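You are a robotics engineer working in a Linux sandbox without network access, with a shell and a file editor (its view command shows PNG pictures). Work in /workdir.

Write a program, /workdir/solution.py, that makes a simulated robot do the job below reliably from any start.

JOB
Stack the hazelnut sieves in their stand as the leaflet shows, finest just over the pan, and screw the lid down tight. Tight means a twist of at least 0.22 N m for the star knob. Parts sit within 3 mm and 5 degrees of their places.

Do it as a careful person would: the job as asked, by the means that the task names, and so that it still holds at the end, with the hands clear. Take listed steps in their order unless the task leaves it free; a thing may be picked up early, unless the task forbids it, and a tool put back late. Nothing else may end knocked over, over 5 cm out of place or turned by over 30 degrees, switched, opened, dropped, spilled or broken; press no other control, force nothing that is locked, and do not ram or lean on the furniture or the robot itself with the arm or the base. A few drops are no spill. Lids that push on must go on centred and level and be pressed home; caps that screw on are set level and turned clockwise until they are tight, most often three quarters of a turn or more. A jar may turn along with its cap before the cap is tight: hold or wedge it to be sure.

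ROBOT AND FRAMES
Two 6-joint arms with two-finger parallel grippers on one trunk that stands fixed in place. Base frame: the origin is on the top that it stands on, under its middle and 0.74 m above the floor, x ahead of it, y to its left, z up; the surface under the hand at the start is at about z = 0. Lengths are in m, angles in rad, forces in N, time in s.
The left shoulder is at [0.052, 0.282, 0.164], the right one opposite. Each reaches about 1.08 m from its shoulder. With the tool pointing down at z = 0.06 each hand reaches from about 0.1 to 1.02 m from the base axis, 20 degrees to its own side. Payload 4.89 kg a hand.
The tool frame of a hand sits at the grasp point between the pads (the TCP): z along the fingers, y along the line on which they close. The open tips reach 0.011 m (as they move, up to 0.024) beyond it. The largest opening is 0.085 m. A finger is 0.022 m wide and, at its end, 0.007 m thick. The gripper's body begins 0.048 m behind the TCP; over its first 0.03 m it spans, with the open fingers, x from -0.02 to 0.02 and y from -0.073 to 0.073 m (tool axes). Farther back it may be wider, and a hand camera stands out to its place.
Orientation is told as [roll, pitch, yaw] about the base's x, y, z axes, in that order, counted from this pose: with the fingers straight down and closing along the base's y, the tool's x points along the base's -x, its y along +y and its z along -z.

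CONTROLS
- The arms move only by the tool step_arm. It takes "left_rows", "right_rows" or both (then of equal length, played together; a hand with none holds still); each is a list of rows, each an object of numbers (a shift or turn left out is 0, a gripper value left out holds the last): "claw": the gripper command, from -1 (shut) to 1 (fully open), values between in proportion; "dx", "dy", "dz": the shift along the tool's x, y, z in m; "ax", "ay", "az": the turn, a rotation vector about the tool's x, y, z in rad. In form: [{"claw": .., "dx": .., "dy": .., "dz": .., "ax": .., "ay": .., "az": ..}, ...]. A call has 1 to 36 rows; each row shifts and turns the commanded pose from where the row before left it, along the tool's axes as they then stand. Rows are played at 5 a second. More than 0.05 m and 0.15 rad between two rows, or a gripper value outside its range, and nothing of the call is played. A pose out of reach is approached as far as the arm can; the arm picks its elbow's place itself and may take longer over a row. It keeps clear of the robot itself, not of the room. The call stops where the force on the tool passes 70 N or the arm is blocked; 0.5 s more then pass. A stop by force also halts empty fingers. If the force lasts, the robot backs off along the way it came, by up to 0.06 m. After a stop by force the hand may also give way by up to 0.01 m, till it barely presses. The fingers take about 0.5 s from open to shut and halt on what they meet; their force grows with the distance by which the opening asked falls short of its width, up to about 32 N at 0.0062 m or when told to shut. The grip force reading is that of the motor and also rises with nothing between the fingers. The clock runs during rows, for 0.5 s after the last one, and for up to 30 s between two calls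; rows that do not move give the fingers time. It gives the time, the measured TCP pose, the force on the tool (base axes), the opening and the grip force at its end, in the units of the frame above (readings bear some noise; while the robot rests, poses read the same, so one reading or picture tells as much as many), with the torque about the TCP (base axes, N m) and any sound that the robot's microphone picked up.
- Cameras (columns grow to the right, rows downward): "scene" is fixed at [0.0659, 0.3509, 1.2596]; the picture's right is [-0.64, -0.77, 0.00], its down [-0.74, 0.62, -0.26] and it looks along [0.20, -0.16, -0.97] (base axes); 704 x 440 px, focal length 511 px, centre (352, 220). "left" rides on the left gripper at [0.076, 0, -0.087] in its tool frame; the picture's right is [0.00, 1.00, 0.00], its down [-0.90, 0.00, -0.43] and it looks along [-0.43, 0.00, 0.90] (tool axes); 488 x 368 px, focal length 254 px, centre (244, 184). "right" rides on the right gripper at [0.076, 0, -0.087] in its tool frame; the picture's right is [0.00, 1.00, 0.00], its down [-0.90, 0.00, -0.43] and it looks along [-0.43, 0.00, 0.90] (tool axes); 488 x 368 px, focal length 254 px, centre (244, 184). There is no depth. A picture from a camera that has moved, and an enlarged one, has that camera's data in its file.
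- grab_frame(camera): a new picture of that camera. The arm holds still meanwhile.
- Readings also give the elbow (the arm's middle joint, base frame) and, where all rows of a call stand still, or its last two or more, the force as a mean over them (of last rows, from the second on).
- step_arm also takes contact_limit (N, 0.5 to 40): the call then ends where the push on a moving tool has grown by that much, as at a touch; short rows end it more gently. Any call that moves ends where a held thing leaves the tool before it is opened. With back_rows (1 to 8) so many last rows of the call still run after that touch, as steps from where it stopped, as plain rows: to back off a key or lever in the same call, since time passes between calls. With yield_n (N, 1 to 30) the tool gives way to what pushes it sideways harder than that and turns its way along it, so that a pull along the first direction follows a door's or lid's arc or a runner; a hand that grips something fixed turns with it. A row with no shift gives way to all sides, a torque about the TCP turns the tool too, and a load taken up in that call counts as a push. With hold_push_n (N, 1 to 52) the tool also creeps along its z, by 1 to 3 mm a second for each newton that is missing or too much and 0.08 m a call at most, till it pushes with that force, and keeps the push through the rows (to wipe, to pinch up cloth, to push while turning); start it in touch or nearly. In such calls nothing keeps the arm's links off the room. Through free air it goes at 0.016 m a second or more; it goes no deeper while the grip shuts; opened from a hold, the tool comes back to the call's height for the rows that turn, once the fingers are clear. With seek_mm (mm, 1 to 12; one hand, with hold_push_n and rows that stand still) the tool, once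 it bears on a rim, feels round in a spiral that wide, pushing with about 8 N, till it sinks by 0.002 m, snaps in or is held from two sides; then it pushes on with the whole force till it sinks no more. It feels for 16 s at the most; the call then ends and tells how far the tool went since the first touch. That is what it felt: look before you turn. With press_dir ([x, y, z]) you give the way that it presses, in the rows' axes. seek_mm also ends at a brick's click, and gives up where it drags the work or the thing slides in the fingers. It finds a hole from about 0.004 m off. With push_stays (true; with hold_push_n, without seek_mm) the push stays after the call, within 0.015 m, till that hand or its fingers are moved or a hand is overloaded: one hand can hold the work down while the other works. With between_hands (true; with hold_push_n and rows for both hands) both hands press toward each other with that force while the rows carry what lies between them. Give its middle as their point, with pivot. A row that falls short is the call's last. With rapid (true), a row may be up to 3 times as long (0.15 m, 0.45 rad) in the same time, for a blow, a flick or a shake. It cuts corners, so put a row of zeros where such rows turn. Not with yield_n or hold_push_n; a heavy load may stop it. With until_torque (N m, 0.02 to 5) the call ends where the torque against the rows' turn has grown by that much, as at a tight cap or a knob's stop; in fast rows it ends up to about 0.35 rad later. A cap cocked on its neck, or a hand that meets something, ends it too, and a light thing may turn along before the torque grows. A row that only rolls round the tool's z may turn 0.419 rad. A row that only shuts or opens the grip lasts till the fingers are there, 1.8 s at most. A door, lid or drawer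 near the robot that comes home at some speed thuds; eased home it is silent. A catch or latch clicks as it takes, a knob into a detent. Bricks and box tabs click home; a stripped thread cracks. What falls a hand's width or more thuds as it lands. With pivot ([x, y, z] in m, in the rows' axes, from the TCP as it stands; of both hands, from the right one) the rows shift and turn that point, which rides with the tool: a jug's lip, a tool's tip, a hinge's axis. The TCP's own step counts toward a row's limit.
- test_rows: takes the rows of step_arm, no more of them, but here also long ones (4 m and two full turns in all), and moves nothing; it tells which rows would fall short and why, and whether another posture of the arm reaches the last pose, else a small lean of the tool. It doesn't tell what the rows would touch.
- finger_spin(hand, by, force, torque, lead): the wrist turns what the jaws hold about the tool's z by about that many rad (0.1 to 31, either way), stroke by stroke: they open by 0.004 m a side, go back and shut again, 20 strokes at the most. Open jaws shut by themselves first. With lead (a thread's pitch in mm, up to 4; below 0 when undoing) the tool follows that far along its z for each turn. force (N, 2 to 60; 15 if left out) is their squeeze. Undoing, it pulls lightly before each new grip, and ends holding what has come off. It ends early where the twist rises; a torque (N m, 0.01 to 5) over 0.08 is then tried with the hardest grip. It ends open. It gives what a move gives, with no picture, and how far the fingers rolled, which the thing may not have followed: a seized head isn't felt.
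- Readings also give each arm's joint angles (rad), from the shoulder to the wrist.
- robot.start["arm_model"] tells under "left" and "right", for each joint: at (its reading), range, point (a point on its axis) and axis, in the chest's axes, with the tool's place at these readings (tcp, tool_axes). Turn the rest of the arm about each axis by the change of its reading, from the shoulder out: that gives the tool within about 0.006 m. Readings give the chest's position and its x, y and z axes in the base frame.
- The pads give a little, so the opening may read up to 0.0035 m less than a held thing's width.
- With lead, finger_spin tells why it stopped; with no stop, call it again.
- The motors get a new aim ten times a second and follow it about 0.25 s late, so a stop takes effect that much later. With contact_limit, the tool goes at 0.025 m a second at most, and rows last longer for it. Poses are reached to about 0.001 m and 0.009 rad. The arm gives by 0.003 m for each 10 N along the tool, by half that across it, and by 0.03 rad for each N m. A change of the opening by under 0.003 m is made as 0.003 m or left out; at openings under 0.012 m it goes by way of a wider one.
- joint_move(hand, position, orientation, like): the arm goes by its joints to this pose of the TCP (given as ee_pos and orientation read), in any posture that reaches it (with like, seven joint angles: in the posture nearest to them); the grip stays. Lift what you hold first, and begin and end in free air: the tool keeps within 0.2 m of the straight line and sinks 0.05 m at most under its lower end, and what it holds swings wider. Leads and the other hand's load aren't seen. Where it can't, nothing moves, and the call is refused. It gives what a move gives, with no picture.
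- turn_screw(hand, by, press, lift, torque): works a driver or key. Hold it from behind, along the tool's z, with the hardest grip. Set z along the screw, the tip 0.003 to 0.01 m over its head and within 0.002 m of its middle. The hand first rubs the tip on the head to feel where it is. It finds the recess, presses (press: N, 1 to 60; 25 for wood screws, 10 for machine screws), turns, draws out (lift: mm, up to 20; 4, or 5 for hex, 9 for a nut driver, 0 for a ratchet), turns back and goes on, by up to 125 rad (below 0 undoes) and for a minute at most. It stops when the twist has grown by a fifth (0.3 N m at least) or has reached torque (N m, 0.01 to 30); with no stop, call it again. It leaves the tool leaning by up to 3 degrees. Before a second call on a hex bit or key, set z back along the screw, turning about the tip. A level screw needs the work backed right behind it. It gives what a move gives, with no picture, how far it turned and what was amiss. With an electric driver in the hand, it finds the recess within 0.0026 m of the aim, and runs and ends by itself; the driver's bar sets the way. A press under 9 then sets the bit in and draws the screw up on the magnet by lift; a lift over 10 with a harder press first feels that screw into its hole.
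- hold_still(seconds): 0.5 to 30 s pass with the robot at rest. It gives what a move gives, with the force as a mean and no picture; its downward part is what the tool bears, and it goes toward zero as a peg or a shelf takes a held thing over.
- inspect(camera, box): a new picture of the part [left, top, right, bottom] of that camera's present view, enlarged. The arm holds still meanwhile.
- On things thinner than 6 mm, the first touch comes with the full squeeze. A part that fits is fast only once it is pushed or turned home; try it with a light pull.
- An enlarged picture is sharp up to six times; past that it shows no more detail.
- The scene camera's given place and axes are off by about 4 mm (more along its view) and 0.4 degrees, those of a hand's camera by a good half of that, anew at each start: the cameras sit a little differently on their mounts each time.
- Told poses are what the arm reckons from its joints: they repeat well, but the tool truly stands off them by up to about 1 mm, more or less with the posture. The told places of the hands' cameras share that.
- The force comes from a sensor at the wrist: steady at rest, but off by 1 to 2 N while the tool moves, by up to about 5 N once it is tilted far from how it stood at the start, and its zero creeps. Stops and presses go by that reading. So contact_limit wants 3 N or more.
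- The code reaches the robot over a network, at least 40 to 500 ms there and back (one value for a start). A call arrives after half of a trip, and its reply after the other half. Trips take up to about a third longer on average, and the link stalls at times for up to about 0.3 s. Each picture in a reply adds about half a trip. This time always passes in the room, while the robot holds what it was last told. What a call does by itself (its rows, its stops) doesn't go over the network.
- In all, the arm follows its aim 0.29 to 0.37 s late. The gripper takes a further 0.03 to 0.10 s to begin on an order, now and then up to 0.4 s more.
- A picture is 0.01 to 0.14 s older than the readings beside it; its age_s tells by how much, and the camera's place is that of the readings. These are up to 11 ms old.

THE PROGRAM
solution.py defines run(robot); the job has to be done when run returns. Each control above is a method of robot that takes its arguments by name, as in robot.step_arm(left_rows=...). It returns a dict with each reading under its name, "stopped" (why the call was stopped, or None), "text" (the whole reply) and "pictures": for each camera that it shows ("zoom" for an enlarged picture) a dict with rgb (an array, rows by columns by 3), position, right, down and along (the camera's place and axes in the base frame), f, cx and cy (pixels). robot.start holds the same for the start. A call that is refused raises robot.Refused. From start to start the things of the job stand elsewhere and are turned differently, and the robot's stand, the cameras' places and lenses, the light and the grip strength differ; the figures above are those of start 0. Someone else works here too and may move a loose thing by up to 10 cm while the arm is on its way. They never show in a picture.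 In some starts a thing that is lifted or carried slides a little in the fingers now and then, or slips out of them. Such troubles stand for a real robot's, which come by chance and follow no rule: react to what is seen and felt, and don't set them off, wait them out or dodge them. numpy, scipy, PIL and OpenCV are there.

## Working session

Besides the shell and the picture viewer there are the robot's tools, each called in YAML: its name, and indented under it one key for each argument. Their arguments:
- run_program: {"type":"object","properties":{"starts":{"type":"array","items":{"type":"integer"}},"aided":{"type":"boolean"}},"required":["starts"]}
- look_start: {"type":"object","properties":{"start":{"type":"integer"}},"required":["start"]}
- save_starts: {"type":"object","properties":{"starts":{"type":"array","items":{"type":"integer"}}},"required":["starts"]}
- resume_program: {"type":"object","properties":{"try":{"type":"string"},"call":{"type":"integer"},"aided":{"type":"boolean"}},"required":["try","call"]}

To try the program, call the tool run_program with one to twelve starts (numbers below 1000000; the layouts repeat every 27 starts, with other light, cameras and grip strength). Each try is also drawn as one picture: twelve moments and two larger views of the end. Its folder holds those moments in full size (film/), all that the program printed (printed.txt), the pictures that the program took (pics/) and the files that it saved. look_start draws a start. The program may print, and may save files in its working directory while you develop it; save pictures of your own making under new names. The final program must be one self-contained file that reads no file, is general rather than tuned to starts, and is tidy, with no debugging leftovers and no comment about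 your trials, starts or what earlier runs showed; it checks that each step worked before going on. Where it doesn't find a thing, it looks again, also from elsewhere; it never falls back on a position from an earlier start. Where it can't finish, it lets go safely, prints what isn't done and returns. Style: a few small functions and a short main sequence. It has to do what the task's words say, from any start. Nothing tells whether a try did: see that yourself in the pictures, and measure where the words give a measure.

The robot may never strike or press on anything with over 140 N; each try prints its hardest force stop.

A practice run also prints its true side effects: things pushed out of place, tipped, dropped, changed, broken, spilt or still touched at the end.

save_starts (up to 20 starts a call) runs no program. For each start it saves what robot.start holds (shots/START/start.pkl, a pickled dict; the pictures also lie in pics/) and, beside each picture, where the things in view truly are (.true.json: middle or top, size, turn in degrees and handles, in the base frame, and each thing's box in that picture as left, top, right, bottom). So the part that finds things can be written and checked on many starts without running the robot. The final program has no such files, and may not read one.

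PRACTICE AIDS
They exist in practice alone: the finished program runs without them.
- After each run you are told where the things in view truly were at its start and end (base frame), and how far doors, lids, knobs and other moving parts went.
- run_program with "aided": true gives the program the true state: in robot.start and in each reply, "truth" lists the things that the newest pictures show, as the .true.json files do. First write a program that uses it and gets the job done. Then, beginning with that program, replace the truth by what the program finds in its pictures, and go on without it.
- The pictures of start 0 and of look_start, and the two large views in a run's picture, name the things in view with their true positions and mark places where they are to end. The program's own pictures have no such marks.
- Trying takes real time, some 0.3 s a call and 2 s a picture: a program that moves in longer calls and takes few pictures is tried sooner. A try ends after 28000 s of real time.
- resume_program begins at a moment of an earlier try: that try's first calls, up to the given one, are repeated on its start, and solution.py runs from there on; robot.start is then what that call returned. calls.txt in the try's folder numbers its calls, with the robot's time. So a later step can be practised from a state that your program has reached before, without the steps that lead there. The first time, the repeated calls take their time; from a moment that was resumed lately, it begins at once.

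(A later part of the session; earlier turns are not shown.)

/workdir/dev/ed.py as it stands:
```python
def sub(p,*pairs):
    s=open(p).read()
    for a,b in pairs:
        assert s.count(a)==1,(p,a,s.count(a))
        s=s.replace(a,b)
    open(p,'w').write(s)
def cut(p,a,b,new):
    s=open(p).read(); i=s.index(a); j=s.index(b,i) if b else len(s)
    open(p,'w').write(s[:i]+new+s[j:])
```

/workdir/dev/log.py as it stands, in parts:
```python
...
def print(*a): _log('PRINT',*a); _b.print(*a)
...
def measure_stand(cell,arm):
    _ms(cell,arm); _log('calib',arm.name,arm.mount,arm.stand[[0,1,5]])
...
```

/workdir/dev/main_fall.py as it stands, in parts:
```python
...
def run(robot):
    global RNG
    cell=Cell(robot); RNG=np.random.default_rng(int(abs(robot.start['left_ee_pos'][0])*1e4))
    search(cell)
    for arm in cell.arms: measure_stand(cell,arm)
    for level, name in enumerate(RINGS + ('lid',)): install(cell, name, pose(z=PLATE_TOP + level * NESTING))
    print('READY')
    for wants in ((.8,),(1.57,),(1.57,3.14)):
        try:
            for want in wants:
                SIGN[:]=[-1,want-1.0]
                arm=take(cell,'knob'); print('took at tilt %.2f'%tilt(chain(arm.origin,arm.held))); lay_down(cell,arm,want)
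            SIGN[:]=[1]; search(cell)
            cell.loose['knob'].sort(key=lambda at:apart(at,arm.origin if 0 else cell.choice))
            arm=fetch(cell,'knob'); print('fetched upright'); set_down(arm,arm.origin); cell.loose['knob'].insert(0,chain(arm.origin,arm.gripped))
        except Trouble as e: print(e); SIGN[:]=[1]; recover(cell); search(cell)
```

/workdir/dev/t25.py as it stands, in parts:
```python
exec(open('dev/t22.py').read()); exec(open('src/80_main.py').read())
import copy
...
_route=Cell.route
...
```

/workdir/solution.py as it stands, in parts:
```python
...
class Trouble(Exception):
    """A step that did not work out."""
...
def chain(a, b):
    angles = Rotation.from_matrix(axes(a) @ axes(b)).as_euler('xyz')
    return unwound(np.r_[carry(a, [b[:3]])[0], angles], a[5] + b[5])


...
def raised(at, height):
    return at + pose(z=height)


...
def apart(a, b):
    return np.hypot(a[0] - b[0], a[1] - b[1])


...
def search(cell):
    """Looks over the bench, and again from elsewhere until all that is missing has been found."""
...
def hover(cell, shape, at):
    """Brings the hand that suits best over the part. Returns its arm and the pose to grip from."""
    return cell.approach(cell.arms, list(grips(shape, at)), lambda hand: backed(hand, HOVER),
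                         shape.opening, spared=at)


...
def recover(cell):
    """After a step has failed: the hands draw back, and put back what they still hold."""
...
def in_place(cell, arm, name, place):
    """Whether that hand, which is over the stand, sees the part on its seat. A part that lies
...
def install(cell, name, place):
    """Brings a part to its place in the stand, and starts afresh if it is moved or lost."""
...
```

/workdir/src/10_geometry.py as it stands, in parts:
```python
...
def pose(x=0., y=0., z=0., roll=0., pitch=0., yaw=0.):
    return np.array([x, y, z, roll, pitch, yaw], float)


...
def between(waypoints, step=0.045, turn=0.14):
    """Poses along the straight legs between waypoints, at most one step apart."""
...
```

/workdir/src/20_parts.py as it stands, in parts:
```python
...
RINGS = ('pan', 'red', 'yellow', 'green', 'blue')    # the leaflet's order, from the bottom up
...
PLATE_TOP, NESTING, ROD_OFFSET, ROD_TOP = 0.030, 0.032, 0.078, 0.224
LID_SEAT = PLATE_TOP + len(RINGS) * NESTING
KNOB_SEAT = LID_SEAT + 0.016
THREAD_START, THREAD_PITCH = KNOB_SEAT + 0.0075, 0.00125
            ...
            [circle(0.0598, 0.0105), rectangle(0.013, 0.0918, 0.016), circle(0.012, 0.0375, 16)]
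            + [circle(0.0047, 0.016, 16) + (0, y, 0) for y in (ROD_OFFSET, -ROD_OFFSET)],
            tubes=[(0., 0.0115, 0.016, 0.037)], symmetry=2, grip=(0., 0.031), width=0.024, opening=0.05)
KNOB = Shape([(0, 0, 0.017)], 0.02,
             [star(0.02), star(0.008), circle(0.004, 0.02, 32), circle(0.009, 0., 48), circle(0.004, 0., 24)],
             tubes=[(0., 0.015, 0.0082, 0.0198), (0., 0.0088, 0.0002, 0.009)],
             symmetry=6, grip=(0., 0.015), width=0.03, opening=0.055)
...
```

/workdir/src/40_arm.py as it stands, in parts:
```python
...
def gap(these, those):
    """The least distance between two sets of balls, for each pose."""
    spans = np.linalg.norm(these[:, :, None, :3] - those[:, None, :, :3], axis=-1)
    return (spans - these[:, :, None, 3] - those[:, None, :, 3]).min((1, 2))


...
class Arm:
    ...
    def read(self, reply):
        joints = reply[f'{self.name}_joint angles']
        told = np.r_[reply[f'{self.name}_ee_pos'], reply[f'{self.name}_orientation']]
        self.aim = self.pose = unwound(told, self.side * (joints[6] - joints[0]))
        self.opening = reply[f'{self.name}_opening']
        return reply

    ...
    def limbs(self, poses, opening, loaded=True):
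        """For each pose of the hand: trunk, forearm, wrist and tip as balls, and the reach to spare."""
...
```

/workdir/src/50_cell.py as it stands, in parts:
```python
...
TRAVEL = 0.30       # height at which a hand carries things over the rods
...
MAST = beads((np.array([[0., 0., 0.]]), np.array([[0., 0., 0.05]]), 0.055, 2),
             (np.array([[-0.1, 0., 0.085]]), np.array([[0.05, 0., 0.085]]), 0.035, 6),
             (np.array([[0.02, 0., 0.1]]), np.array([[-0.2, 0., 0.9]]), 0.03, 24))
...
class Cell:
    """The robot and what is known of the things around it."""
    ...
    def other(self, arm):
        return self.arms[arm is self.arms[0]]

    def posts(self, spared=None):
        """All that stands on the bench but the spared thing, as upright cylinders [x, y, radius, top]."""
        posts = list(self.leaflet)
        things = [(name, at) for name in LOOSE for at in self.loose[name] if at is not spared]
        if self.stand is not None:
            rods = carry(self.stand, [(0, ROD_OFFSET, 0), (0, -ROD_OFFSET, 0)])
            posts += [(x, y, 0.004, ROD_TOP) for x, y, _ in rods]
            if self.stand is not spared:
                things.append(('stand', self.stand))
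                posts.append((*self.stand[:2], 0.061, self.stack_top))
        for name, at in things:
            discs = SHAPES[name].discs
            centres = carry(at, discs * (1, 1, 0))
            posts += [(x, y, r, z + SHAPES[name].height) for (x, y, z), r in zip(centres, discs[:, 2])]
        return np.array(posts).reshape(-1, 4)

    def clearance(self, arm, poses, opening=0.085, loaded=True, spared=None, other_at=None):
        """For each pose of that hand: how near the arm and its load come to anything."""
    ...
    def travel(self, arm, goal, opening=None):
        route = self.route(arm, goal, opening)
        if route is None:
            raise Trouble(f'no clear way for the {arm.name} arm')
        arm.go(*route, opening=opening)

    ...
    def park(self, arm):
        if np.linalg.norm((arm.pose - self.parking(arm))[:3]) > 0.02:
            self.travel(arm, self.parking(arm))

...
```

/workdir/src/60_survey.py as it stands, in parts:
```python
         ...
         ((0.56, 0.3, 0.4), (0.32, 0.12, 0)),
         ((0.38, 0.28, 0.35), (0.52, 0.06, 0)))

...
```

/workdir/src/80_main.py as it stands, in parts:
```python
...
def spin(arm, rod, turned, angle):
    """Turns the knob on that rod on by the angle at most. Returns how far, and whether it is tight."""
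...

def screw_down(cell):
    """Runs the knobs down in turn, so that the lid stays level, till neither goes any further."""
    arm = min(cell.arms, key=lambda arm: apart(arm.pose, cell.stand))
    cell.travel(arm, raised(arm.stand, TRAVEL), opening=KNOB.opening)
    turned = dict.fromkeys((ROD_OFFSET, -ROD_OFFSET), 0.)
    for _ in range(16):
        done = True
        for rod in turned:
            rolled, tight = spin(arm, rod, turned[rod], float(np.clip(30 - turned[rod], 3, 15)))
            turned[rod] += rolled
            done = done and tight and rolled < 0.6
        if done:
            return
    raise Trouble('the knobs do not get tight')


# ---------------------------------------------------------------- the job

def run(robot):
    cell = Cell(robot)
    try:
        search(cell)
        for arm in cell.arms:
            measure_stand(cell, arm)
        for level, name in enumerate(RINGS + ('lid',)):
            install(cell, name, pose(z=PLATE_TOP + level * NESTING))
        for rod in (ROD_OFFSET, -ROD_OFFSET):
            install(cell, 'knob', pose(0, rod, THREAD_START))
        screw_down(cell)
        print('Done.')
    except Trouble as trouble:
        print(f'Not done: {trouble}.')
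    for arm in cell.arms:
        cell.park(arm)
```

```bash
cd /workdir; cat > dev/t26.py <<'E'
exec(open('dev/t25.py').read().split("for L in")[0])
def parts(c,arm,p,opening,loaded=True):
    trunk,forearm,wrist,tip,spare=arm.limbs(p,opening,loaded); o=c.other(arm)
    others=np.concatenate([*o.limbs(o.pose[None],o.opening)[:4],MAST],1); links=np.concatenate([trunk[:,6:],forearm,wrist],1)
    return dict(spare=spare.min(),wt=(gap(wrist,trunk)-.04).min(),tt=(gap(tip,trunk)-.018).min(),lo=(gap(links,others)-.04).min(),to=(gap(tip,others)-.018).min())
def route(c,arm,goal,op,*on):
    r=_route(c,arm,goal,op,*on)
    if r is None: print('  none',arm.name,goal,c.clearance(arm,goal[None])[0].round(3),{k:round(float(v),3) for k,v in parts(c,arm,goal[None],.085).items()})
    else:
        p=between([arm.aim,*r],.02); room=c.clearance(arm,p,max(arm.opening,op or 0)); i=room.argmin()
        if room[i]<.015: print('  tight',arm.name,arm.load,i,len(p),p[i],room[i].round(3),{k:round(float(v),3) for k,v in parts(c,arm,p[i:i+1],.085).items()})
    return r
Cell.route=route
exec("for L in"+open('dev/t25.py').read().split("for L in")[1])
E
timeout 500 python3 dev/t26.py 20 10 26 2>&1 | cut -c1-260
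```

```text
[0, 1, 2, 3, 4, 5, 6, 7, 8, 9, 10, 11, 12, 13, 14, 15, 16, 17, 18, 19, 20, 21, 22, 26]
  tight right red 0 15 [ 0.2054 -0.0674  0.106   0.      0.      0.7854] 0.001 {'spare': 0.236, 'wt': 0.119, 'tt': 0.178, 'lo': 0.085, 'to': 0.001}
  none left [0.52 0.06 0.5  0.   0.44 0.  ] 0.001 {'spare': 0.001, 'wt': 0.188, 'tt': 0.167, 'lo': 0.14, 'to': 0.184}
  none right [ 0.52 -0.06  0.5   0.    0.44  0.  ] 0.001 {'spare': 0.001, 'wt': 0.188, 'tt': 0.167, 'lo': 0.14, 'to': 0.184}
20 [ 0.84 -0.59  0.79] [0.38 0.07] knob lean 0.6 room 35 w9000
  none left [0.52 0.06 0.5  0.   0.44 0.  ] 0.001 {'spare': 0.001, 'wt': 0.188, 'tt': 0.167, 'lo': 0.14, 'to': 0.184}
  none right [ 0.52 -0.06  0.5   0.    0.44  0.  ] 0.0 {'spare': 0.0, 'wt': 0.189, 'tt': 0.167, 'lo': 0.141, 'to': 0.184}
  tight right green 0 15 [ 0.1854 -0.0834  0.106   0.      0.      0.7854] -0.015 {'spare': 0.214, 'wt': 0.105, 'tt': 0.155, 'lo': 0.076, 'to': -0.015}
10 [ 0.78 -0.58  0.79] [0.33 0.07] knob lean 0.2 room 31 w9000
  none left [0.52 0.06 0.5  0.   0.44 0.  ] 0.001 {'spare': 0.001, 'wt': 0.188, 'tt': 0.167, 'lo': 0.14, 'to': 0.184}
  none right [ 0.52 -0.06  0.5   0.    0.44  0.  ] 0.001 {'spare': 0.001, 'wt': 0.188, 'tt': 0.167, 'lo': 0.14, 'to': 0.184}
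  tight left blue 0 20 [ 0.2026  0.1006  0.106   0.      0.     -0.7854] 0.014 {'spare': 0.205, 'wt': 0.099, 'tt': 0.145, 'lo': 0.096, 'to': 0.075}
26 [ 0.84 -0.49  0.85] [0.38 0.17] yellow lean 0.2 room 31 w9000; knob lean 0.4 room 33 w9000
```

```bash
cd /workdir; sed -i 's/(0.52, 0.06, 0)))/(0.47, 0.06, 0)))/' src/60_survey.py; grep "'by'" runs/027_start84/log.txt | cut -c1-260; grep -l "crack" runs/*/log.txt; grep -h -o "heard: [a-z ,]*" runs/02[378]*/log.txt | sort | uniq -c; ls dev/main_*; grep -rl "N m" runs/01[0-7]*/printed.txt runs/01[0-7]*/log.txt 2>/dev/null | tail -n 3
```

```text
 461.8     right {'hand': 'right', 'by': 15.0, 'force': 15, 'torque': 0.35, 'lead': 1.25} -> [ 0.3797 -0.0519  0.2393  0.016   0.007  -1.859 ] op 0.0496 F [ 0.  -0.2  0.2]   14.992
 522.4     right {'hand': 'right', 'by': 15.0, 'force': 15, 'torque': 0.35, 'lead': 1.25} -> [ 0.3798 -0.208   0.2383  0.005   0.01   -2.197 ] op 0.0503 F [ 0.  -0.7 -0.3]   14.992
 584.8     right {'hand': 'right', 'by': 15.0, 'force': 15, 'torque': 0.35, 'lead': 1.25} -> [ 0.3798 -0.0517  0.2361  0.007  -0.004  -1.85  ] op 0.0500 F [ 0.2 -0.1  0.1]   14.992
 645.0     right {'hand': 'right', 'by': 15.0, 'force': 15, 'torque': 0.35, 'lead': 1.25} -> [ 0.3796 -0.2083  0.2364  0.011  -0.002  -2.201 ] op 0.0507 F [ 0.4 -0.8  0.3]   14.992
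 670.0     right {'hand': 'right', 'by': 3.0, 'force': 15, 'torque': 0.35, 'lead': 1.25} -> [ 0.3796 -0.0519  0.2354  0.002   0.007  -0.33  ] op 0.0503 F [ 0.4 -0.2  0. ]   3.002
 691.3     right {'hand': 'right', 'by': 3.0, 'force': 15, 'torque': 0.35, 'lead': 1.25} -> [ 0.3799 -0.208   0.2352  0.002  -0.002  -0.674 ] op 0.0503 F [ 0.  -0.5  0.3]   3.002
 714.4     right {'hand': 'right', 'by': 3.0, 'force': 15, 'torque': 0.35, 'lead': 1.25} -> [ 0.3803 -0.052   0.2352  0.004  -0.004  -0.332 ] op 0.0483 F [0.1 0.2 0. ]   3.002
 736.3     right {'hand': 'right', 'by': 3.0, 'force': 15, 'torque': 0.35, 'lead': 1.25} -> [ 0.3799 -0.2078  0.2344 -0.002   0.002  -0.675 ] op 0.0503 F [ 0.6 -0.3  0.4]   3.002
 759.0     right {'hand': 'right', 'by': 3.0, 'force': 15, 'torque': 0.35, 'lead': 1.25} -> [ 0.3798 -0.0518  0.2351  0.002  -0.006  -1.149 ] op 0.0483 F [ 0.  -0.6  0.6] the twist at the wrist rose to the torque asked for  1.868
 781.8     right {'hand': 'right', 'by': 3.0, 'force': 15, 'torque': 0.35, 'lead': 1.25} -> [ 0.3799 -0.2079  0.2344  0.     -0.002  -1.927 ] op 0.0493 F [0.4 0.1 0.7] the twist at the wrist rose to the torque asked for  1.92
 801.7     right {'hand': 'right', 'by': 3.0, 'force': 15, 'torque': 0.35, 'lead': 1.25} -> [ 0.381  -0.0517  0.2347  0.002   0.002   0.37  ] op 0.0496 F [-0.1 -0.7  0.4] the twist at the wrist rose to the torque asked for  0.14
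 818.1     right {'hand': 'right', 'by': 3.0, 'force': 15, 'torque': 0.35, 'lead': 1.25} -> [ 0.3808 -0.2077  0.2347  0.      0.001   0.234 ] op 0.0507 F [ 0.2 -0.2  0.6] the twist at the wrist rose to the torque asked for  0.0
dev/main_dims.py
dev/main_drop.py
dev/main_fall.py
dev/main_test.py
```

```bash
cd /workdir; python3 - <<'E'
exec(open('dev/ed.py').read())
sub('src/20_parts.py',("LID_SEAT = PLATE_TOP","RODS = (ROD_OFFSET, -ROD_OFFSET)\nLID_SEAT = PLATE_TOP"),("for y in (ROD_OFFSET, -ROD_OFFSET)]","for y in RODS]"))
sub('src/50_cell.py',("[(0, ROD_OFFSET, 0), (0, -ROD_OFFSET, 0)]","[(0, y, 0) for y in RODS]"))
cut('src/80_main.py','def screw_down(',None,'''def screw_down(cell):
    """Runs the knobs down in turn, so that the lid stays level, till neither goes any further."""
    arm = min(cell.arms, key=lambda arm: apart(arm.pose, cell.stand))
    cell.park(cell.other(arm))
    cell.travel(arm, raised(arm.stand, TRAVEL), opening=KNOB.opening)
    turned = dict.fromkeys(RODS, 0.)
    for _ in range(16):
        done = True
        for rod in RODS:
            rolled, tight = spin(arm, rod, turned[rod], float(np.clip(30 - turned[rod], 3, 15)))
            turned[rod] += rolled
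            done = done and tight and rolled < 0.6
        if done:
            return
    raise Trouble('the knobs do not get tight')


def check_knobs(cell):
    for rod in RODS:
        place = pose(0, rod, KNOB_SEAT)
        arm, _ = hover(cell, KNOB, chain(cell.stand, raised(place, 0.01)))
        if not in_place(cell, arm, 'knob', place):
            raise Trouble('a knob is tight but does not seem to be down on the lid')


# ---------------------------------------------------------------- the job

def withdraw(cell):
    """Puts down whatever is still held and takes the hands away."""
    try:
        if any(cell.missing.values()):
            recover(cell)
        for arm in cell.arms:
            cell.park(arm)
    except Trouble as trouble:
        print(f'The hands may not be clear: {trouble}.')


def run(robot):
    cell = Cell(robot)
    try:
        search(cell)
        for arm in cell.arms:
            measure_stand(cell, arm)
        for level, name in enumerate(RINGS + ('lid',)):
            install(cell, name, pose(z=PLATE_TOP + level * NESTING))
        for rod in RODS:
            install(cell, 'knob', pose(0, rod, THREAD_START))
        screw_down(cell)
        check_knobs(cell)
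        print('The sieves are stacked and the lid is tight.')
    except Trouble as trouble:
        left_out = ', '.join(name for name, count in cell.missing.items() if count) or 'nothing'
        print(f'Not done: {trouble}. Not in the stand: {left_out}. The lid is not known to be tight.')
    if cell.stand is not None:
        withdraw(cell)
''')
s=open('dev/main_fall.py').read()
s=s.replace("((.8,),(1.57,),(1.57,3.14))","((1.6,3.14),(1.6,),(1.6,3.14))").replace("SIGN[:]=[-1,want-1.0]","SIGN[:]=[-1,want-.6]")
s=s.replace("cell.loose['knob'].sort(key=lambda at:apart(at,arm.origin if 0 else cell.choice))","cell.loose['knob'].sort(key=lambda at:apart(at,last))").replace("SIGN[:]=[1]; search(cell)\n","SIGN[:]=[1]; last=cell.choice.copy(); search(cell)\n")
open('dev/main_fall.py','w').write(s)
E
cat src/*.py dev/main_fall.py dev/log.py > solution.py; python3 -m py_compile solution.py && echo ok
```

```text
ok
```

run_program:
  starts: [56,85,90,67]
  aided: true

```text
start 56: the program ran to its end; ended at 784 s after 439 calls; force stops 0; side effects: none; picture: runs/029_start56/film.png
truly, at the start (base frame, m): sieve pan middle [0.411, -0.39, 0.02], turned -28.0 degrees; red sieve middle [0.476, -0.195, 0.02], turned 134.0 degrees; yellow sieve middle [0.411, 0.426, 0.02], turned -166.0 degrees; green sieve middle [0.206, -0.349, 0.02], turned 62.0 degrees; blue sieve middle [0.13, 0.121, 0.02], turned 144.0 degrees; sieve lid middle [0.409, 0.221, 0.019], turned 94.0 degrees; star knob middle [0.204, -0.142, 0.01], turned 22.0 degrees; star knob middle [0.26, -0.519, 0.01], turned -146.0 degrees; leaflet middle [0.661, 0.3, 0.133], turned -91.0 degrees
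truly, at the end (base frame, m): sieve pan middle [0.33, -0.03, 0.05], turned 46.0 degrees; red sieve middle [0.329, -0.03, 0.082], turned -166.0 degrees; yellow sieve middle [0.329, -0.03, 0.114], turned -137.0 degrees; green sieve middle [0.329, -0.03, 0.146], turned 167.0 degrees; blue sieve middle [0.329, -0.03, 0.178], turned 146.0 degrees; sieve lid middle [0.329, -0.03, 0.209], turned 90.0 degrees; star knob middle [0.473, -0.37, 0.016], turned 150.0 degrees; star knob middle [0.463, -0.284, 0.01], turned -55.0 degrees; leaflet middle [0.661, 0.3, 0.133], turned -91.0 degrees
Trouble with the blue: it is not where it was.
READY
took at tilt 0.00
laid at tilt 1.00
took at tilt 0.00
laid at tilt 1.60
fetched upright
took at tilt 0.00
laid at tilt 1.60
it is not where it was
took at tilt 0.00
laid at tilt 1.60
took at tilt 1.55
laid at tilt 2.95
fetched upright

start 85: the program ran to its end; ended at 771 s after 398 calls; force stops 0; side effects: none; picture: runs/029_start85/film.png
truly, at the start (base frame, m): sieve pan middle [0.524, -0.065, 0.02], turned -103.0 degrees; red sieve middle [0.271, -0.292, 0.02], turned 70.0 degrees; yellow sieve middle [0.406, 0.683, 0.02], turned -153.0 degrees; green sieve middle [0.235, -0.048, 0.02], turned -81.0 degrees; blue sieve middle [0.573, 0.119, 0.02], turned 53.0 degrees; sieve lid middle [0.392, 0.41, 0.019], turned 162.0 degrees; star knob middle [0.266, 0.186, 0.01], turned 15.0 degrees; star knob middle [0.441, -0.207, 0.01], turned -50.0 degrees; leaflet middle [0.659, 0.494, 0.133], turned -86.0 degrees
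truly, at the end (base frame, m): sieve pan middle [0.38, 0.169, 0.05], turned -57.0 degrees; red sieve middle [0.38, 0.17, 0.082], turned 56.0 degrees; yellow sieve middle [0.38, 0.17, 0.114], turned 89.0 degrees; green sieve middle [0.38, 0.171, 0.146], turned -125.0 degrees; blue sieve middle [0.38, 0.171, 0.178], turned 23.0 degrees; sieve lid middle [0.379, 0.171, 0.209], turned 90.0 degrees; star knob middle [0.46, 0.521, 0.01], turned 168.0 degrees; star knob middle [0.441, -0.207, 0.01], turned -50.0 degrees; leaflet middle [0.659, 0.494, 0.133], turned -86.0 degrees
READY
took at tilt 0.00
laid at tilt 1.20
took at tilt 0.00
laid at tilt 1.60
fetched upright
took at tilt 0.00
laid at tilt 1.40
fetched upright
took at tilt 0.00
laid at tilt 1.60
took at tilt 1.57
laid at tilt 2.77
fetched upright

start 90: the program ran to its end; ended at 1090 s after 665 calls; force stops 0; side effects: none; picture: runs/029_start90/film.png
truly, at the start (base frame, m): sieve pan middle [0.478, -0.265, 0.02], turned -153.0 degrees; red sieve middle [0.574, -0.018, 0.02], turned -48.0 degrees; yellow sieve middle [0.272, 0.35, 0.02], turned 44.0 degrees; green sieve middle [0.181, -0.17, 0.02], turned 57.0 degrees; blue sieve middle [0.202, 0.133, 0.02], turned 116.0 degrees; sieve lid middle [0.465, 0.247, 0.019], turned -79.0 degrees; star knob middle [0.334, -0.257, 0.01], turned -15.0 degrees; star knob middle [0.227, -0.379, 0.01], turned 74.0 degrees; leaflet middle [0.686, 0.333, 0.133], turned -91.0 degrees
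truly, at the end (base frame, m): sieve pan middle [0.401, 0.036, 0.059], turned -50.0 degrees; red sieve middle [0.397, 0.032, 0.091], turned -117.0 degrees; yellow sieve middle [0.237, -0.034, 0.02], turned -64.0 degrees; green sieve middle [0.372, 0.014, 0.126], turned -63.0 degrees; blue sieve middle [0.202, 0.133, 0.02], turned 116.0 degrees; star knob middle [0.334, -0.257, 0.01], turned -15.0 degrees; star knob middle [0.227, -0.379, 0.01], turned 74.0 degrees
Trouble with the pan: it has not stayed on its seat.
Trouble with the green: it does not go down on its seat.
Trouble with the green: it does not go down on its seat.
Trouble with the green: it does not go down on its seat.
Trouble with the green: it has not stayed on its seat.
Trouble with the green: no hand has room to get there.
Trouble with the green: no hand has room to get there.
Trouble with the green: no hand has room to get there.
Trouble with the green: no hand has room to get there.
CRASH, see log

start 67: the program ran to its end; ended at 767 s after 536 calls; force stops 1, the hardest at 93 N; side effects: none; picture: runs/029_start67/film.png
truly, at the start (base frame, m): sieve pan middle [0.504, -0.392, 0.02], turned -72.0 degrees; red sieve middle [0.5, -0.046, 0.02], turned 47.0 degrees; yellow sieve middle [0.34, 0.486, 0.02], turned 83.0 degrees; green sieve middle [0.144, -0.024, 0.02], turned 96.0 degrees; blue sieve middle [0.193, 0.203, 0.02], turned -124.0 degrees; sieve lid middle [0.436, 0.226, 0.019], turned 73.0 degrees; star knob middle [0.055, -0.223, 0.01], turned 27.0 degrees; leaflet middle [0.645, 0.344, 0.133], turned -88.0 degrees
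truly, at the end (base frame, m): sieve pan middle [0.159, -0.008, 0.02], turned 11.0 degrees; red sieve middle [0.3, 0.032, 0.058], turned 83.0 degrees; yellow sieve middle [0.548, 0.114, 0.02], turned -5.0 degrees; green sieve middle [0.462, 0.061, 0.042], turned 61.0 degrees; blue sieve middle [0.433, -0.06, 0.039], turned -97.0 degrees; sieve lid middle [0.436, 0.226, 0.019], turned 73.0 degrees; star knob middle [0.055, -0.223, 0.01], turned 27.0 degrees; star knob middle [0.343, -0.221, 0.01], turned 49.0 degrees
Trouble with the blue: it has not stayed on its seat.
Trouble with the blue: no hand has room to get there.
Trouble with the blue: no hand has room to get there.
Trouble with the blue: it has not stayed on its seat.
Trouble with the blue: no hand has room to get there.
Trouble with the blue: no hand has room to get there.
Trouble with the blue: no hand has room to get there.
Trouble with the blue: no hand has room to get there.
CRASH, see log
```

```bash
cd /workdir; ls; ls runs | tail -30; wc -l src/*.py; cat dev/b.sh; cat dev/main_fall.py; cat dev/log.py
```

```text
__pycache__
dev
pics
runs
shots
solution.py
src
src_bak1
start0
021_start46
021_start47
021_start48
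022_start55
023_start56
023_start57
023_start58
023_start60
023_start63
023_start67
024_start60
025_start60
026_start55
026_start59
026_start61
026_start62
027_start83
027_start84
027_start85
027_start87
027_start90
027_start93
028_start56
028_start57
028_start67
028_start83
029_start56
029_start67
029_start85
029_start90
   15 src/00_head.py
   77 src/10_geometry.py
   62 src/20_parts.py
  170 src/30_vision.py
  150 src/40_arm.py
  129 src/50_cell.py
  107 src/60_survey.py
  228 src/70_handling.py
   71 src/80_main.py
 1009 total
cd /workdir; cat src/*.py dev/log.py > solution.py; python3 -m py_compile solution.py && echo built
def lay_down(cell, arm, want):
    options = []
    for x, aside, lean, yaw in itertools.product((0.36, 0.46), (0.25, 0.35), LEANS, YAWS[::2]):
        knob = chain(pose(x, cell.stand[1] + arm.side * aside, pitch=lean, yaw=yaw), arm.held)
        options.append((8 * abs(tilt(knob)-want)+2*RNG.random(), chain(KNOB.resting(knob), inverse(arm.held))))
    _, hand = cell.approach([arm], options, lambda hand: backed(hand, HOVER), KNOB.opening)
    print('laid at tilt %.2f'%tilt(chain(hand, arm.held)))
    set_down(arm, hand)
    cell.loose['knob'].insert(0, pose(*KNOB.middle(chain(hand, arm.held))[:2]))
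_grips=grips
SIGN=[1]
def grips(shape, at):
    up=axes(at)[:,2]
    for c,h in _grips(shape,at):
        a=np.arccos(np.clip(up@axes(h)[:,2],-1,1))
        yield (c if SIGN[0]>0 or shape is not KNOB else c-6*a+6*abs(a-SIGN[1])),h
def run(robot):
    global RNG
    cell=Cell(robot); RNG=np.random.default_rng(int(abs(robot.start['left_ee_pos'][0])*1e4))
    search(cell)
    for arm in cell.arms: measure_stand(cell,arm)
    for level, name in enumerate(RINGS + ('lid',)): install(cell, name, pose(z=PLATE_TOP + level * NESTING))
    print('READY')
    for wants in ((1.6,3.14),(1.6,),(1.6,3.14)):
        try:
            for want in wants:
                SIGN[:]=[-1,want-.6]
                arm=take(cell,'knob'); print('took at tilt %.2f'%tilt(chain(arm.origin,arm.held))); lay_down(cell,arm,want)
            SIGN[:]=[1]; last=cell.choice.copy(); search(cell)
            cell.loose['knob'].sort(key=lambda at:apart(at,last))
            arm=fetch(cell,'knob'); print('fetched upright'); set_down(arm,arm.origin); cell.loose['knob'].insert(0,chain(arm.origin,arm.gripped))
        except Trouble as e: print(e); SIGN[:]=[1]; recover(cell); search(cell)


import warnings as _w; _w.simplefilter('ignore')
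import builtins as _b, traceback as _tb, sys as _s, pickle as _pk
np.set_printoptions(precision=4,suppress=True,linewidth=200)
_f=open('log.txt','w'); _T=[0.]; _N=[1]; _fits=[]
def _log(*a): _b.print('%6.1f'%_T[0],*a,file=_f,flush=True)
def print(*a): _log('PRINT',*a); _b.print(*a)
_call=Arm.call
def _c(self,control,**k):
    z0=self.pose.copy(); ld=self.load
    try: r=_call(self,control,**k); _T[0]=r['time']
    except Trouble as e: _log('   LOST',ld,self.name,z0[:3],'->',self.pose[:3],len(list(k.values())[0]),e); raise
    o={a:b for a,b in k.items() if not a.endswith('rows')}
    heard=[l for l in r['text'].split('\n') if 'heard' in l]
    if r['stopped'] or o or heard:
        _log('   ',self.name,{a:(np.round(b,2).tolist() if not isinstance(b,str) else b) for a,b in o.items()},'->',self.pose,'op %.4f'%self.opening,'F',np.round(r[self.name+'_contact_force'],1),(r['stopped'] or '')[:60],heard or '',r.get('fingers rolled',''))
    return r
Arm.call=_c
_look=Arm.look
def _l(self):
    p=_look(self); _N[0]+=1; p.n=_N[0]; p.hand=self.pose.copy(); p.opening=self.opening; p.arm=self.name; return p
Arm.look=_l
_fit=fit
def fit(picture,name,guess,play,pivot=None):
    f,q=_fit(picture,name,guess,play,pivot)
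    who='<'.join([n for n in [_s._getframe(i).f_code.co_name for i in (1,2,3)] if n not in('examine','fit')][:2])
    _fits.append(dict(n=picture.n,name=name,guess=guess.copy(),play=play,pivot=pivot,found=f.copy(),q=q,hand=picture.hand,opening=picture.opening,mount=picture.mount,who=who))
    many='identify' in who and name=='knob' and play[3]>0
    if many: _fits.pop()
    if name!='stand' and not many: _log('  fit#%d'%picture.n,who,name,'q %.2f'%q,f,'d',np.round((f-guess)*1000,1),'op %.4f'%picture.opening)
    return f,q
_np=note_parts
def note_parts(cell,pictures):
    r=_np(cell,pictures); _log('parts',r,{n:[a[[0,1,5]].round(3).tolist() for a in v] for n,v in cell.loose.items() if v}); return r
_ms=measure_stand
def measure_stand(cell,arm):
    _ms(cell,arm); _log('calib',arm.name,arm.mount,arm.stand[[0,1,5]])
_ch=Cell.approach
def _cho(self,*a,**k):
    arm,at=_ch(self,*a,**k); _log('approach',arm.name,at); return arm,at
Cell.approach=_cho
_re=Arm.reaches
def _rea(self,*w):
    ok=_re(self,*w)
    if not ok: _log('   unreachable',self.name,len(w),w[-1])
    return ok
Arm.reaches=_rea
_id=identify
def identify(cell,arm,name,at):
    import time; t=time.process_time(); f=_id(cell,arm,name,at); _log('identified',name,f,'tilt %.2f'%tilt(f),'%.1f s'%(time.process_time()-t))
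    _fits.append(dict(_fits[-1],found=f.copy(),guess=at.copy(),who='identified')); return f
_run=run
def run(robot):
    try: _run(robot)
    except Exception: _log(_tb.format_exc()); _b.print('CRASH, see log')
    _log('END'); _pk.dump(_fits,open('fits.pkl','wb'))
```

```bash
cd /workdir; cat src/00_head.py src/10_geometry.py src/20_parts.py src/30_vision.py
```

```text
"""Stacks the hazelnut sieves in their stand and screws the lid down with the two star knobs."""
import itertools

import cv2
import numpy as np
from scipy.optimize import differential_evolution, least_squares
from scipy.spatial.transform import Rotation

TURN = 2 * np.pi


class Trouble(Exception):
    """A step that did not work out."""


# ---------------------------------------------------------------- geometry
# A pose is [x, y, z, roll, pitch, yaw]. A hand's frame has its origin at the TCP, y along the
# jaws and z up the gripper; a part's frame has its origin in the middle of its foot.

def pose(x=0., y=0., z=0., roll=0., pitch=0., yaw=0.):
    return np.array([x, y, z, roll, pitch, yaw], float)


def axes(at):
    return Rotation.from_euler('xyz', at[..., 3:]).as_matrix()


def carry(at, points):
    """Points given in the frame of a pose (or of each of several poses), in the outer frame."""
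    return np.asarray(points, float) @ np.swapaxes(axes(at), -1, -2) + at[..., None, :3]


def wrapped(angle):
    return (angle + np.pi) % TURN - np.pi


def unwound(at, yaw):
    """The same pose, with its yaw as near to the given one as whole turns bring it."""
    return np.r_[at[:5], yaw + wrapped(at[5] - yaw)]


def chain(a, b):
    angles = Rotation.from_matrix(axes(a) @ axes(b)).as_euler('xyz')
    return unwound(np.r_[carry(a, [b[:3]])[0], angles], a[5] + b[5])


def inverse(a):
    angles = Rotation.from_matrix(axes(a).T).as_euler('xyz')
    return unwound(np.r_[-a[:3] @ axes(a), angles], -a[5])


def raised(at, height):
    return at + pose(z=height)


def backed(at, length):
    """The pose (or each of several) moved along its own z."""
    return np.concatenate([at[..., :3] + length * axes(at)[..., 2], at[..., 3:]], -1)


def tilt(at):
    return np.arccos(np.clip(axes(at)[2, 2], -1, 1))


def apart(a, b):
    return np.hypot(a[0] - b[0], a[1] - b[1])


def distance(poses, at):
    """How unlike poses are, with 0.1 m counted as much as a radian."""
    return np.linalg.norm((poses - at) * (10, 10, 10, 1, 1, 1), axis=-1)


def between(waypoints, step=0.045, turn=0.14):
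    """Poses along the straight legs between waypoints, at most one step apart."""
    poses = [waypoints[0]]
    for a, b in zip(waypoints, waypoints[1:]):
        count = max(np.linalg.norm(b[:3] - a[:3]) / step, np.linalg.norm(b[3:] - a[3:]) / turn)
        poses += list(np.linspace(a, b, int(count) + 2)[1:])
    return np.array(poses)


def circle(radius, z=0., count=72):
    angles = np.arange(count) * TURN / count
    return np.c_[radius * np.cos(angles), radius * np.sin(angles), np.full(count, z)]


def rectangle(half_x, half_y, z):
    corners = [pose(a * half_x, b * half_y, z) for a, b in ((1, 1), (-1, 1), (-1, -1), (1, -1), (1, 1))]
    return between(corners, step=0.005)[:-1, :3]


# ---------------------------------------------------------------- the parts

RINGS = ('pan', 'red', 'yellow', 'green', 'blue')    # the leaflet's order, from the bottom up
LOOSE = RINGS[1:] + ('lid', 'pan', 'knob')           # from the easiest to tell to the hardest
PLATE_TOP, NESTING, ROD_OFFSET, ROD_TOP = 0.030, 0.032, 0.078, 0.224
RODS = (ROD_OFFSET, -ROD_OFFSET)
LID_SEAT = PLATE_TOP + len(RINGS) * NESTING
KNOB_SEAT = LID_SEAT + 0.016
THREAD_START, THREAD_PITCH = KNOB_SEAT + 0.0075, 0.00125
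TIGHT = 0.35                                         # N m; the job asks for at least 0.22


class Shape:
    """A kind of part: its bulk as discs (x, y, radius), its sharp edges as loops, the tubes (radii
    and heights) that may hide them, and where (radius, height) the pads take it."""

    def __init__(self, discs, height, loops, tubes, symmetry, grip=(0., 0.), width=0., opening=0.):
        self.discs, self.height, self.tubes, self.symmetry = np.array(discs), height, tubes, symmetry
        self.grip, self.width, self.opening = grip, width, opening
        self.points = np.concatenate(loops)
        self.runs = np.concatenate([np.roll(loop, -1, 0) - np.roll(loop, 1, 0) for loop in loops])

    def middle(self, at):
        return pose(*backed(at, self.height / 2)[:3])

    def resting(self, at):
        """That pose, at the height at which the part just touches the bench."""
        return raised(at, -carry(at, self.points)[:, 2].min())

    def edges(self, eye):
        """The points on its edges that show to an eye, followed by points just ahead of those."""
        ways = (eye - self.points) / np.linalg.norm(eye - self.points, axis=1, keepdims=True)
        x, y, z = (self.points + np.arange(0.002, 0.13, 0.001)[:, None, None] * ways).T
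        shown = ~np.any([(np.hypot(x, y) > inner) & (np.hypot(x, y) < outer) & (z > bottom) & (z < top)
                         for inner, outer, bottom, top in self.tubes], (0, 2))
        return np.r_[self.points[shown], (self.points + 0.05 * self.runs)[shown]]


def star(z):
    lobes = 0.0154 + 0.0012 * np.cos(np.arange(48) * 6 * TURN / 48)
    return circle(1., count=48) * lobes[:, None] + (0, 0, z)


RING = Shape([(0, 0, 0.06)], 0.04,
             [circle(0.06, 0.0395), circle(0.0575, 0.0403), circle(0.06, 0.008, 48),
              circle(0.057, 0.01, 36), circle(0.054, 0.0095, 36), circle(0.054, 0.0035, 48)],
             tubes=[(0.058, 0.0598, 0.008, 0.039)], symmetry=0, grip=(0.0585, 0.023), width=0.004, opening=0.03)
LID = Shape([(0, 0, 0.06), (0, 0.075, 0.02), (0, -0.075, 0.02)], 0.038,
            [circle(0.0598, 0.0105), rectangle(0.013, 0.0918, 0.016), circle(0.012, 0.0375, 16)]
            + [circle(0.0047, 0.016, 16) + (0, y, 0) for y in RODS],
            tubes=[(0., 0.0115, 0.016, 0.037)], symmetry=2, grip=(0., 0.031), width=0.024, opening=0.05)
KNOB = Shape([(0, 0, 0.017)], 0.02,
             [star(0.02), star(0.008), circle(0.004, 0.02, 32), circle(0.009, 0., 48), circle(0.004, 0., 24)],
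             tubes=[(0., 0.015, 0.0082, 0.0198), (0., 0.0088, 0.0002, 0.009)],
             symmetry=6, grip=(0., 0.015), width=0.03, opening=0.055)
STAND = Shape([(x, y, 0.036) for x in (-0.042, 0, 0.042) for y in (-0.07, -0.024, 0.024, 0.07)]
              + [(0, -0.105, 0.018), (0, 0.105, 0.018)], 0.038,
              [circle(0.0568, 0.038, 120), circle(0.064, 0.038, 120), rectangle(0.0705, 0.0993, 0.029)],
              tubes=[(0.0575, 0.0635, PLATE_TOP, 0.0375)], symmetry=2)
SHAPES = dict(dict.fromkeys(RINGS, RING), lid=LID, knob=KNOB, stand=STAND)


# ---------------------------------------------------------------- seeing

CELL = 0.004
GRID = np.mgrid[-0.08:0.95:CELL, -0.95:1.05:CELL].transpose(1, 2, 0)


def above(value, limit, width=0.1):
    return np.clip(0.5 + (value - limit) / width, 0, 1)


def colour_layers(rgb):
    """How much each pixel looks like each material, judged against the wood of the bench."""
    red, green, blue = np.log(cv2.GaussianBlur(rgb, (0, 0), 0.6) + 8).transpose(2, 0, 1)
    warm, sallow = red - green, green - blue
    wood = (warm > 0.1) & (warm < 0.4) & (sallow > 0.18) & (sallow < 0.6) & (green > 3.9)
    if wood.any():
        warm, sallow = warm - np.median(warm[wood]), sallow - np.median(sallow[wood])
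    layers = {'red': above(warm, 0.22),
              'yellow': above(sallow, 0.22) * above(warm, -0.15),
              'green': above(-warm, 0.3) * above(sallow, -0.2),
              'blue': above(-sallow, 0.45, 0.06) * above(-warm, 0.22)}
    plain = 1 - np.max(list(layers.values()), 0)
    wooden = above(warm + sallow, -0.26)
    shade = np.log(cv2.medianBlur(rgb[..., 1].astype(np.uint8), 51) + 8.) - green
    dark = plain * np.maximum(above(shade, 0.45), (1 - wooden) * above(shade, -0.1)).astype(np.float32)
    return dict(layers, bench=plain * wooden, grey=plain * (1 - wooden), plain=plain, dark=dark)


def edge_layers(rgb):
    """The structure tensor (xx, 2xy, yy) of the picture at twice its size."""
    large = cv2.resize(cv2.GaussianBlur(rgb, (0, 0), 0.7), None, fx=2, fy=2,
                       interpolation=cv2.INTER_CUBIC)
    level = cv2.GaussianBlur(large.mean(2), (0, 0), 16)[..., None] + 20
    dy, dx = np.gradient(large, axis=(0, 1)) / level
    return np.dstack([(dx * dx).sum(2), 2 * (dx * dy).sum(2), (dy * dy).sum(2)])


def sample(layer, spots):
    return cv2.remap(layer, spots.astype(np.float32), None, cv2.INTER_LINEAR)


class Picture:
    """A picture of a hand's camera. `mount` is how far that camera sits off its told place."""

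    def __init__(self, shot, hand, opening, mount):
        rgb = shot['rgb'].astype(np.float32)
        self.mount, self.place = mount, np.array(shot['position'])
        self.axes = np.array([shot['right'], shot['down'], shot['along']]).T
        self.focus, self.middle = shot['f'], np.array([shot['cx'], shot['cy']]) - 0.5
        self.colours, self.edges = colour_layers(rgb), edge_layers(rgb)
        self.free = np.ones(rgb.shape[:2], np.float32)    # 0 where something hides the room
        jaw = opening / 2
        finger = (-0.013, 0.013), (jaw - 0.001, jaw + 0.017), (jaw / 4 - 0.025, 0.04)
        link = (-0.02, 0.02), (jaw, jaw + 0.04), (0.024, 0.05)
        palm = (-0.03, 0.02), (0., 0.08), (0.058, 0.06)
        for box, side in itertools.product((finger, link, palm), (1, -1)):
            self.hide(hand, box[0], side * np.array(box[1]), box[2])

    def hide(self, frame, *box):
        """Leaves out what lies behind a box, given by its spans along the frame's axes."""
        corners = self.pixels(carry(frame, list(itertools.product(*box))))
        cv2.fillConvexPoly(self.free, cv2.convexHull(corners.round().astype(np.int32)), 0)

    def pixels(self, points, mount=None):
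        seen = carry(self.mount if mount is None else mount, (points - self.place) @ self.axes)
        return self.middle + self.focus * seen[..., :2] / np.maximum(seen[..., 2:], 1e-3)

    def from_above(self, z):
        """The colour layers laid out on GRID at height z, and where the picture shows that plane."""
        spots = self.pixels(np.dstack([GRID, np.full(GRID.shape[:2], z)]))
        seen = sample(self.free, spots)
        return {colour: seen * sample(layer, spots) for colour, layer in self.colours.items()}, seen

    def on_edges(self, outlines):
        """For each piece of these outlines: the contrast across it, how true to its course
        the edge there runs (0 to 1), and whether it is in view."""
        spots, ahead = np.split(self.pixels(outlines), 2, axis=1)
        tx, ty = (ahead - spots).transpose(2, 0, 1)
        xx, xy, yy = sample(self.edges, 2 * spots + 0.5).transpose(2, 0, 1)
        across = abs(xx * ty * ty - xy * tx * ty + yy * tx * tx) / (tx * tx + ty * ty + 1e-9)
        return np.sqrt(across), across / (xx + yy + 1e-9), sample(self.free, spots)


def marks(name, yaw):
    """What a part looks like from above: areas, each with the colour that it should have."""
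    u, v = np.mgrid[-36:37, -36:37] * CELL
    x, y = abs(u * np.cos(yaw) + v * np.sin(yaw)), abs(v * np.cos(yaw) - u * np.sin(yaw))
    r = np.hypot(u, v)

    def band(inner, outer):
        return (r >= inner) & (r < outer)

    if name == 'knob':
        return [('dark', band(0, 0.013)), ('bench', band(0.024, 0.03))]
    if name == 'pan':
        return [('grey', band(0, 0.04)), ('grey', band(0.05, 0.058)), ('bench', band(0.066, 0.076))]
    if name == 'lid':
        return [('grey', band(0, 0.056)), ('grey', (x < 0.01) & (y > 0.066) & (y < 0.088)),
                ('bench', band(0.067, 0.078) & (x > 0.024))]
    if name == 'stand':
        edge = np.maximum(x - 0.07, y - 0.098)
        return [('grey', edge < -0.02), ('grey', (edge > -0.014) & (edge < -0.003)),
                ('bench', (edge > 0.006) & (edge < 0.022))]
    return [(name, band(0.052, 0.062)), ('plain', band(0, 0.025))]


def likeness(layers, seen, areas):
    """For each cell of GRID: the least share of its colour that any of the areas has there."""
    shares = []
    for colour, area in areas:
        kernel = (area / area.sum()).astype(np.float32)
        found, shown = (cv2.filter2D(layer, -1, kernel, borderType=cv2.BORDER_CONSTANT)
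                        for layer in (layers[colour], seen))
        shares.append(found / np.maximum(shown, 0.85))
    return np.min(shares, 0)


def sightings(picture, name):
    """Where the picture seems to show that part standing on the bench, as (likeness, pose)."""
    layers, seen = picture.from_above({'lid': 0.014, 'knob': 0.014, 'stand': 0.028}.get(name, 0.036))
    yaws = np.arange(-6, 6) * np.pi / 12 if SHAPES[name].symmetry == 2 else [0.]
    maps = np.array([likeness(layers, seen, marks(name, yaw)) for yaw in yaws])
    best, found = maps.max(0), []
    while best.max() > (0.45 if name in RINGS[1:] else 0.6):
        cell = np.unravel_index(best.argmax(), best.shape)
        found.append((best[cell], pose(*GRID[cell], yaw=yaws[maps[:, cell[0], cell[1]].argmax()])))
        best[np.linalg.norm(GRID - GRID[cell], axis=2) < 1.5 * SHAPES[name].discs[0, 2]] = 0
    return found


def fit(picture, name, guess, play, pivot=None):
    """The pose near the guess at which the part's edges lie best on those of the picture, and the
    share of them that it shows. `play` is how far it may be shifted and turned about the pivot."""
    pivot = SHAPES[name].middle(guess) if pivot is None else pivot
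    local = chain(inverse(pivot), guess)
    shown = SHAPES[name].edges(carry(inverse(guess), [picture.place])[0])
    edges, free = carry(local, shown), play > 0

    def changes(values):
        full = np.zeros((values.shape[1], 6))
        full[:, free] = values.T * play[free]
        return full

    def misfit(values):
        contrast, true, seen = picture.on_edges(carry(pivot, carry(changes(values), edges)))
        step = seen * contrast * true ** 2
        return 0.04 * abs(values).sum(0) - (step / (step + 0.05)).mean(1)

    best = differential_evolution(misfit, [(-1, 1)] * free.sum(), strategy='rand1bin', popsize=20,
                                  mutation=(0.3, 0.8), recombination=0.9, maxiter=200, tol=0.001,
                                  polish=False, vectorized=True, updating='deferred', seed=1)
    found = chain(chain(pivot, changes(best.x[:, None])[0]), local)
    contrast, true, seen = picture.on_edges(carry(found, shown)[None])
    return found, (seen * contrast * true ** 8 > 0.02).sum() / max(seen.sum(), 0.4 * seen.size)


def calibrate(pictures, stands):
    """The camera's mount and the stand's pose that explain where each picture shows the stand."""
    points = STAND.points[::8]
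    spots = [picture.pixels(carry(stand, points)) for picture, stand in zip(pictures, stands)]

    def misfit(values):
        stand = carry(pose(*values[6:8], yaw=values[8]), points)
        errors = [picture.pixels(stand, values[:6]) - seen for picture, seen in zip(pictures, spots)]
        return np.r_[np.ravel(errors), values[:3] / 0.002, values[3:6] / 0.004]

    values = least_squares(misfit, np.r_[np.zeros(6), stands[0][[0, 1, 5]]]).x
    return values[:6], pose(*values[6:8], yaw=values[8])
```

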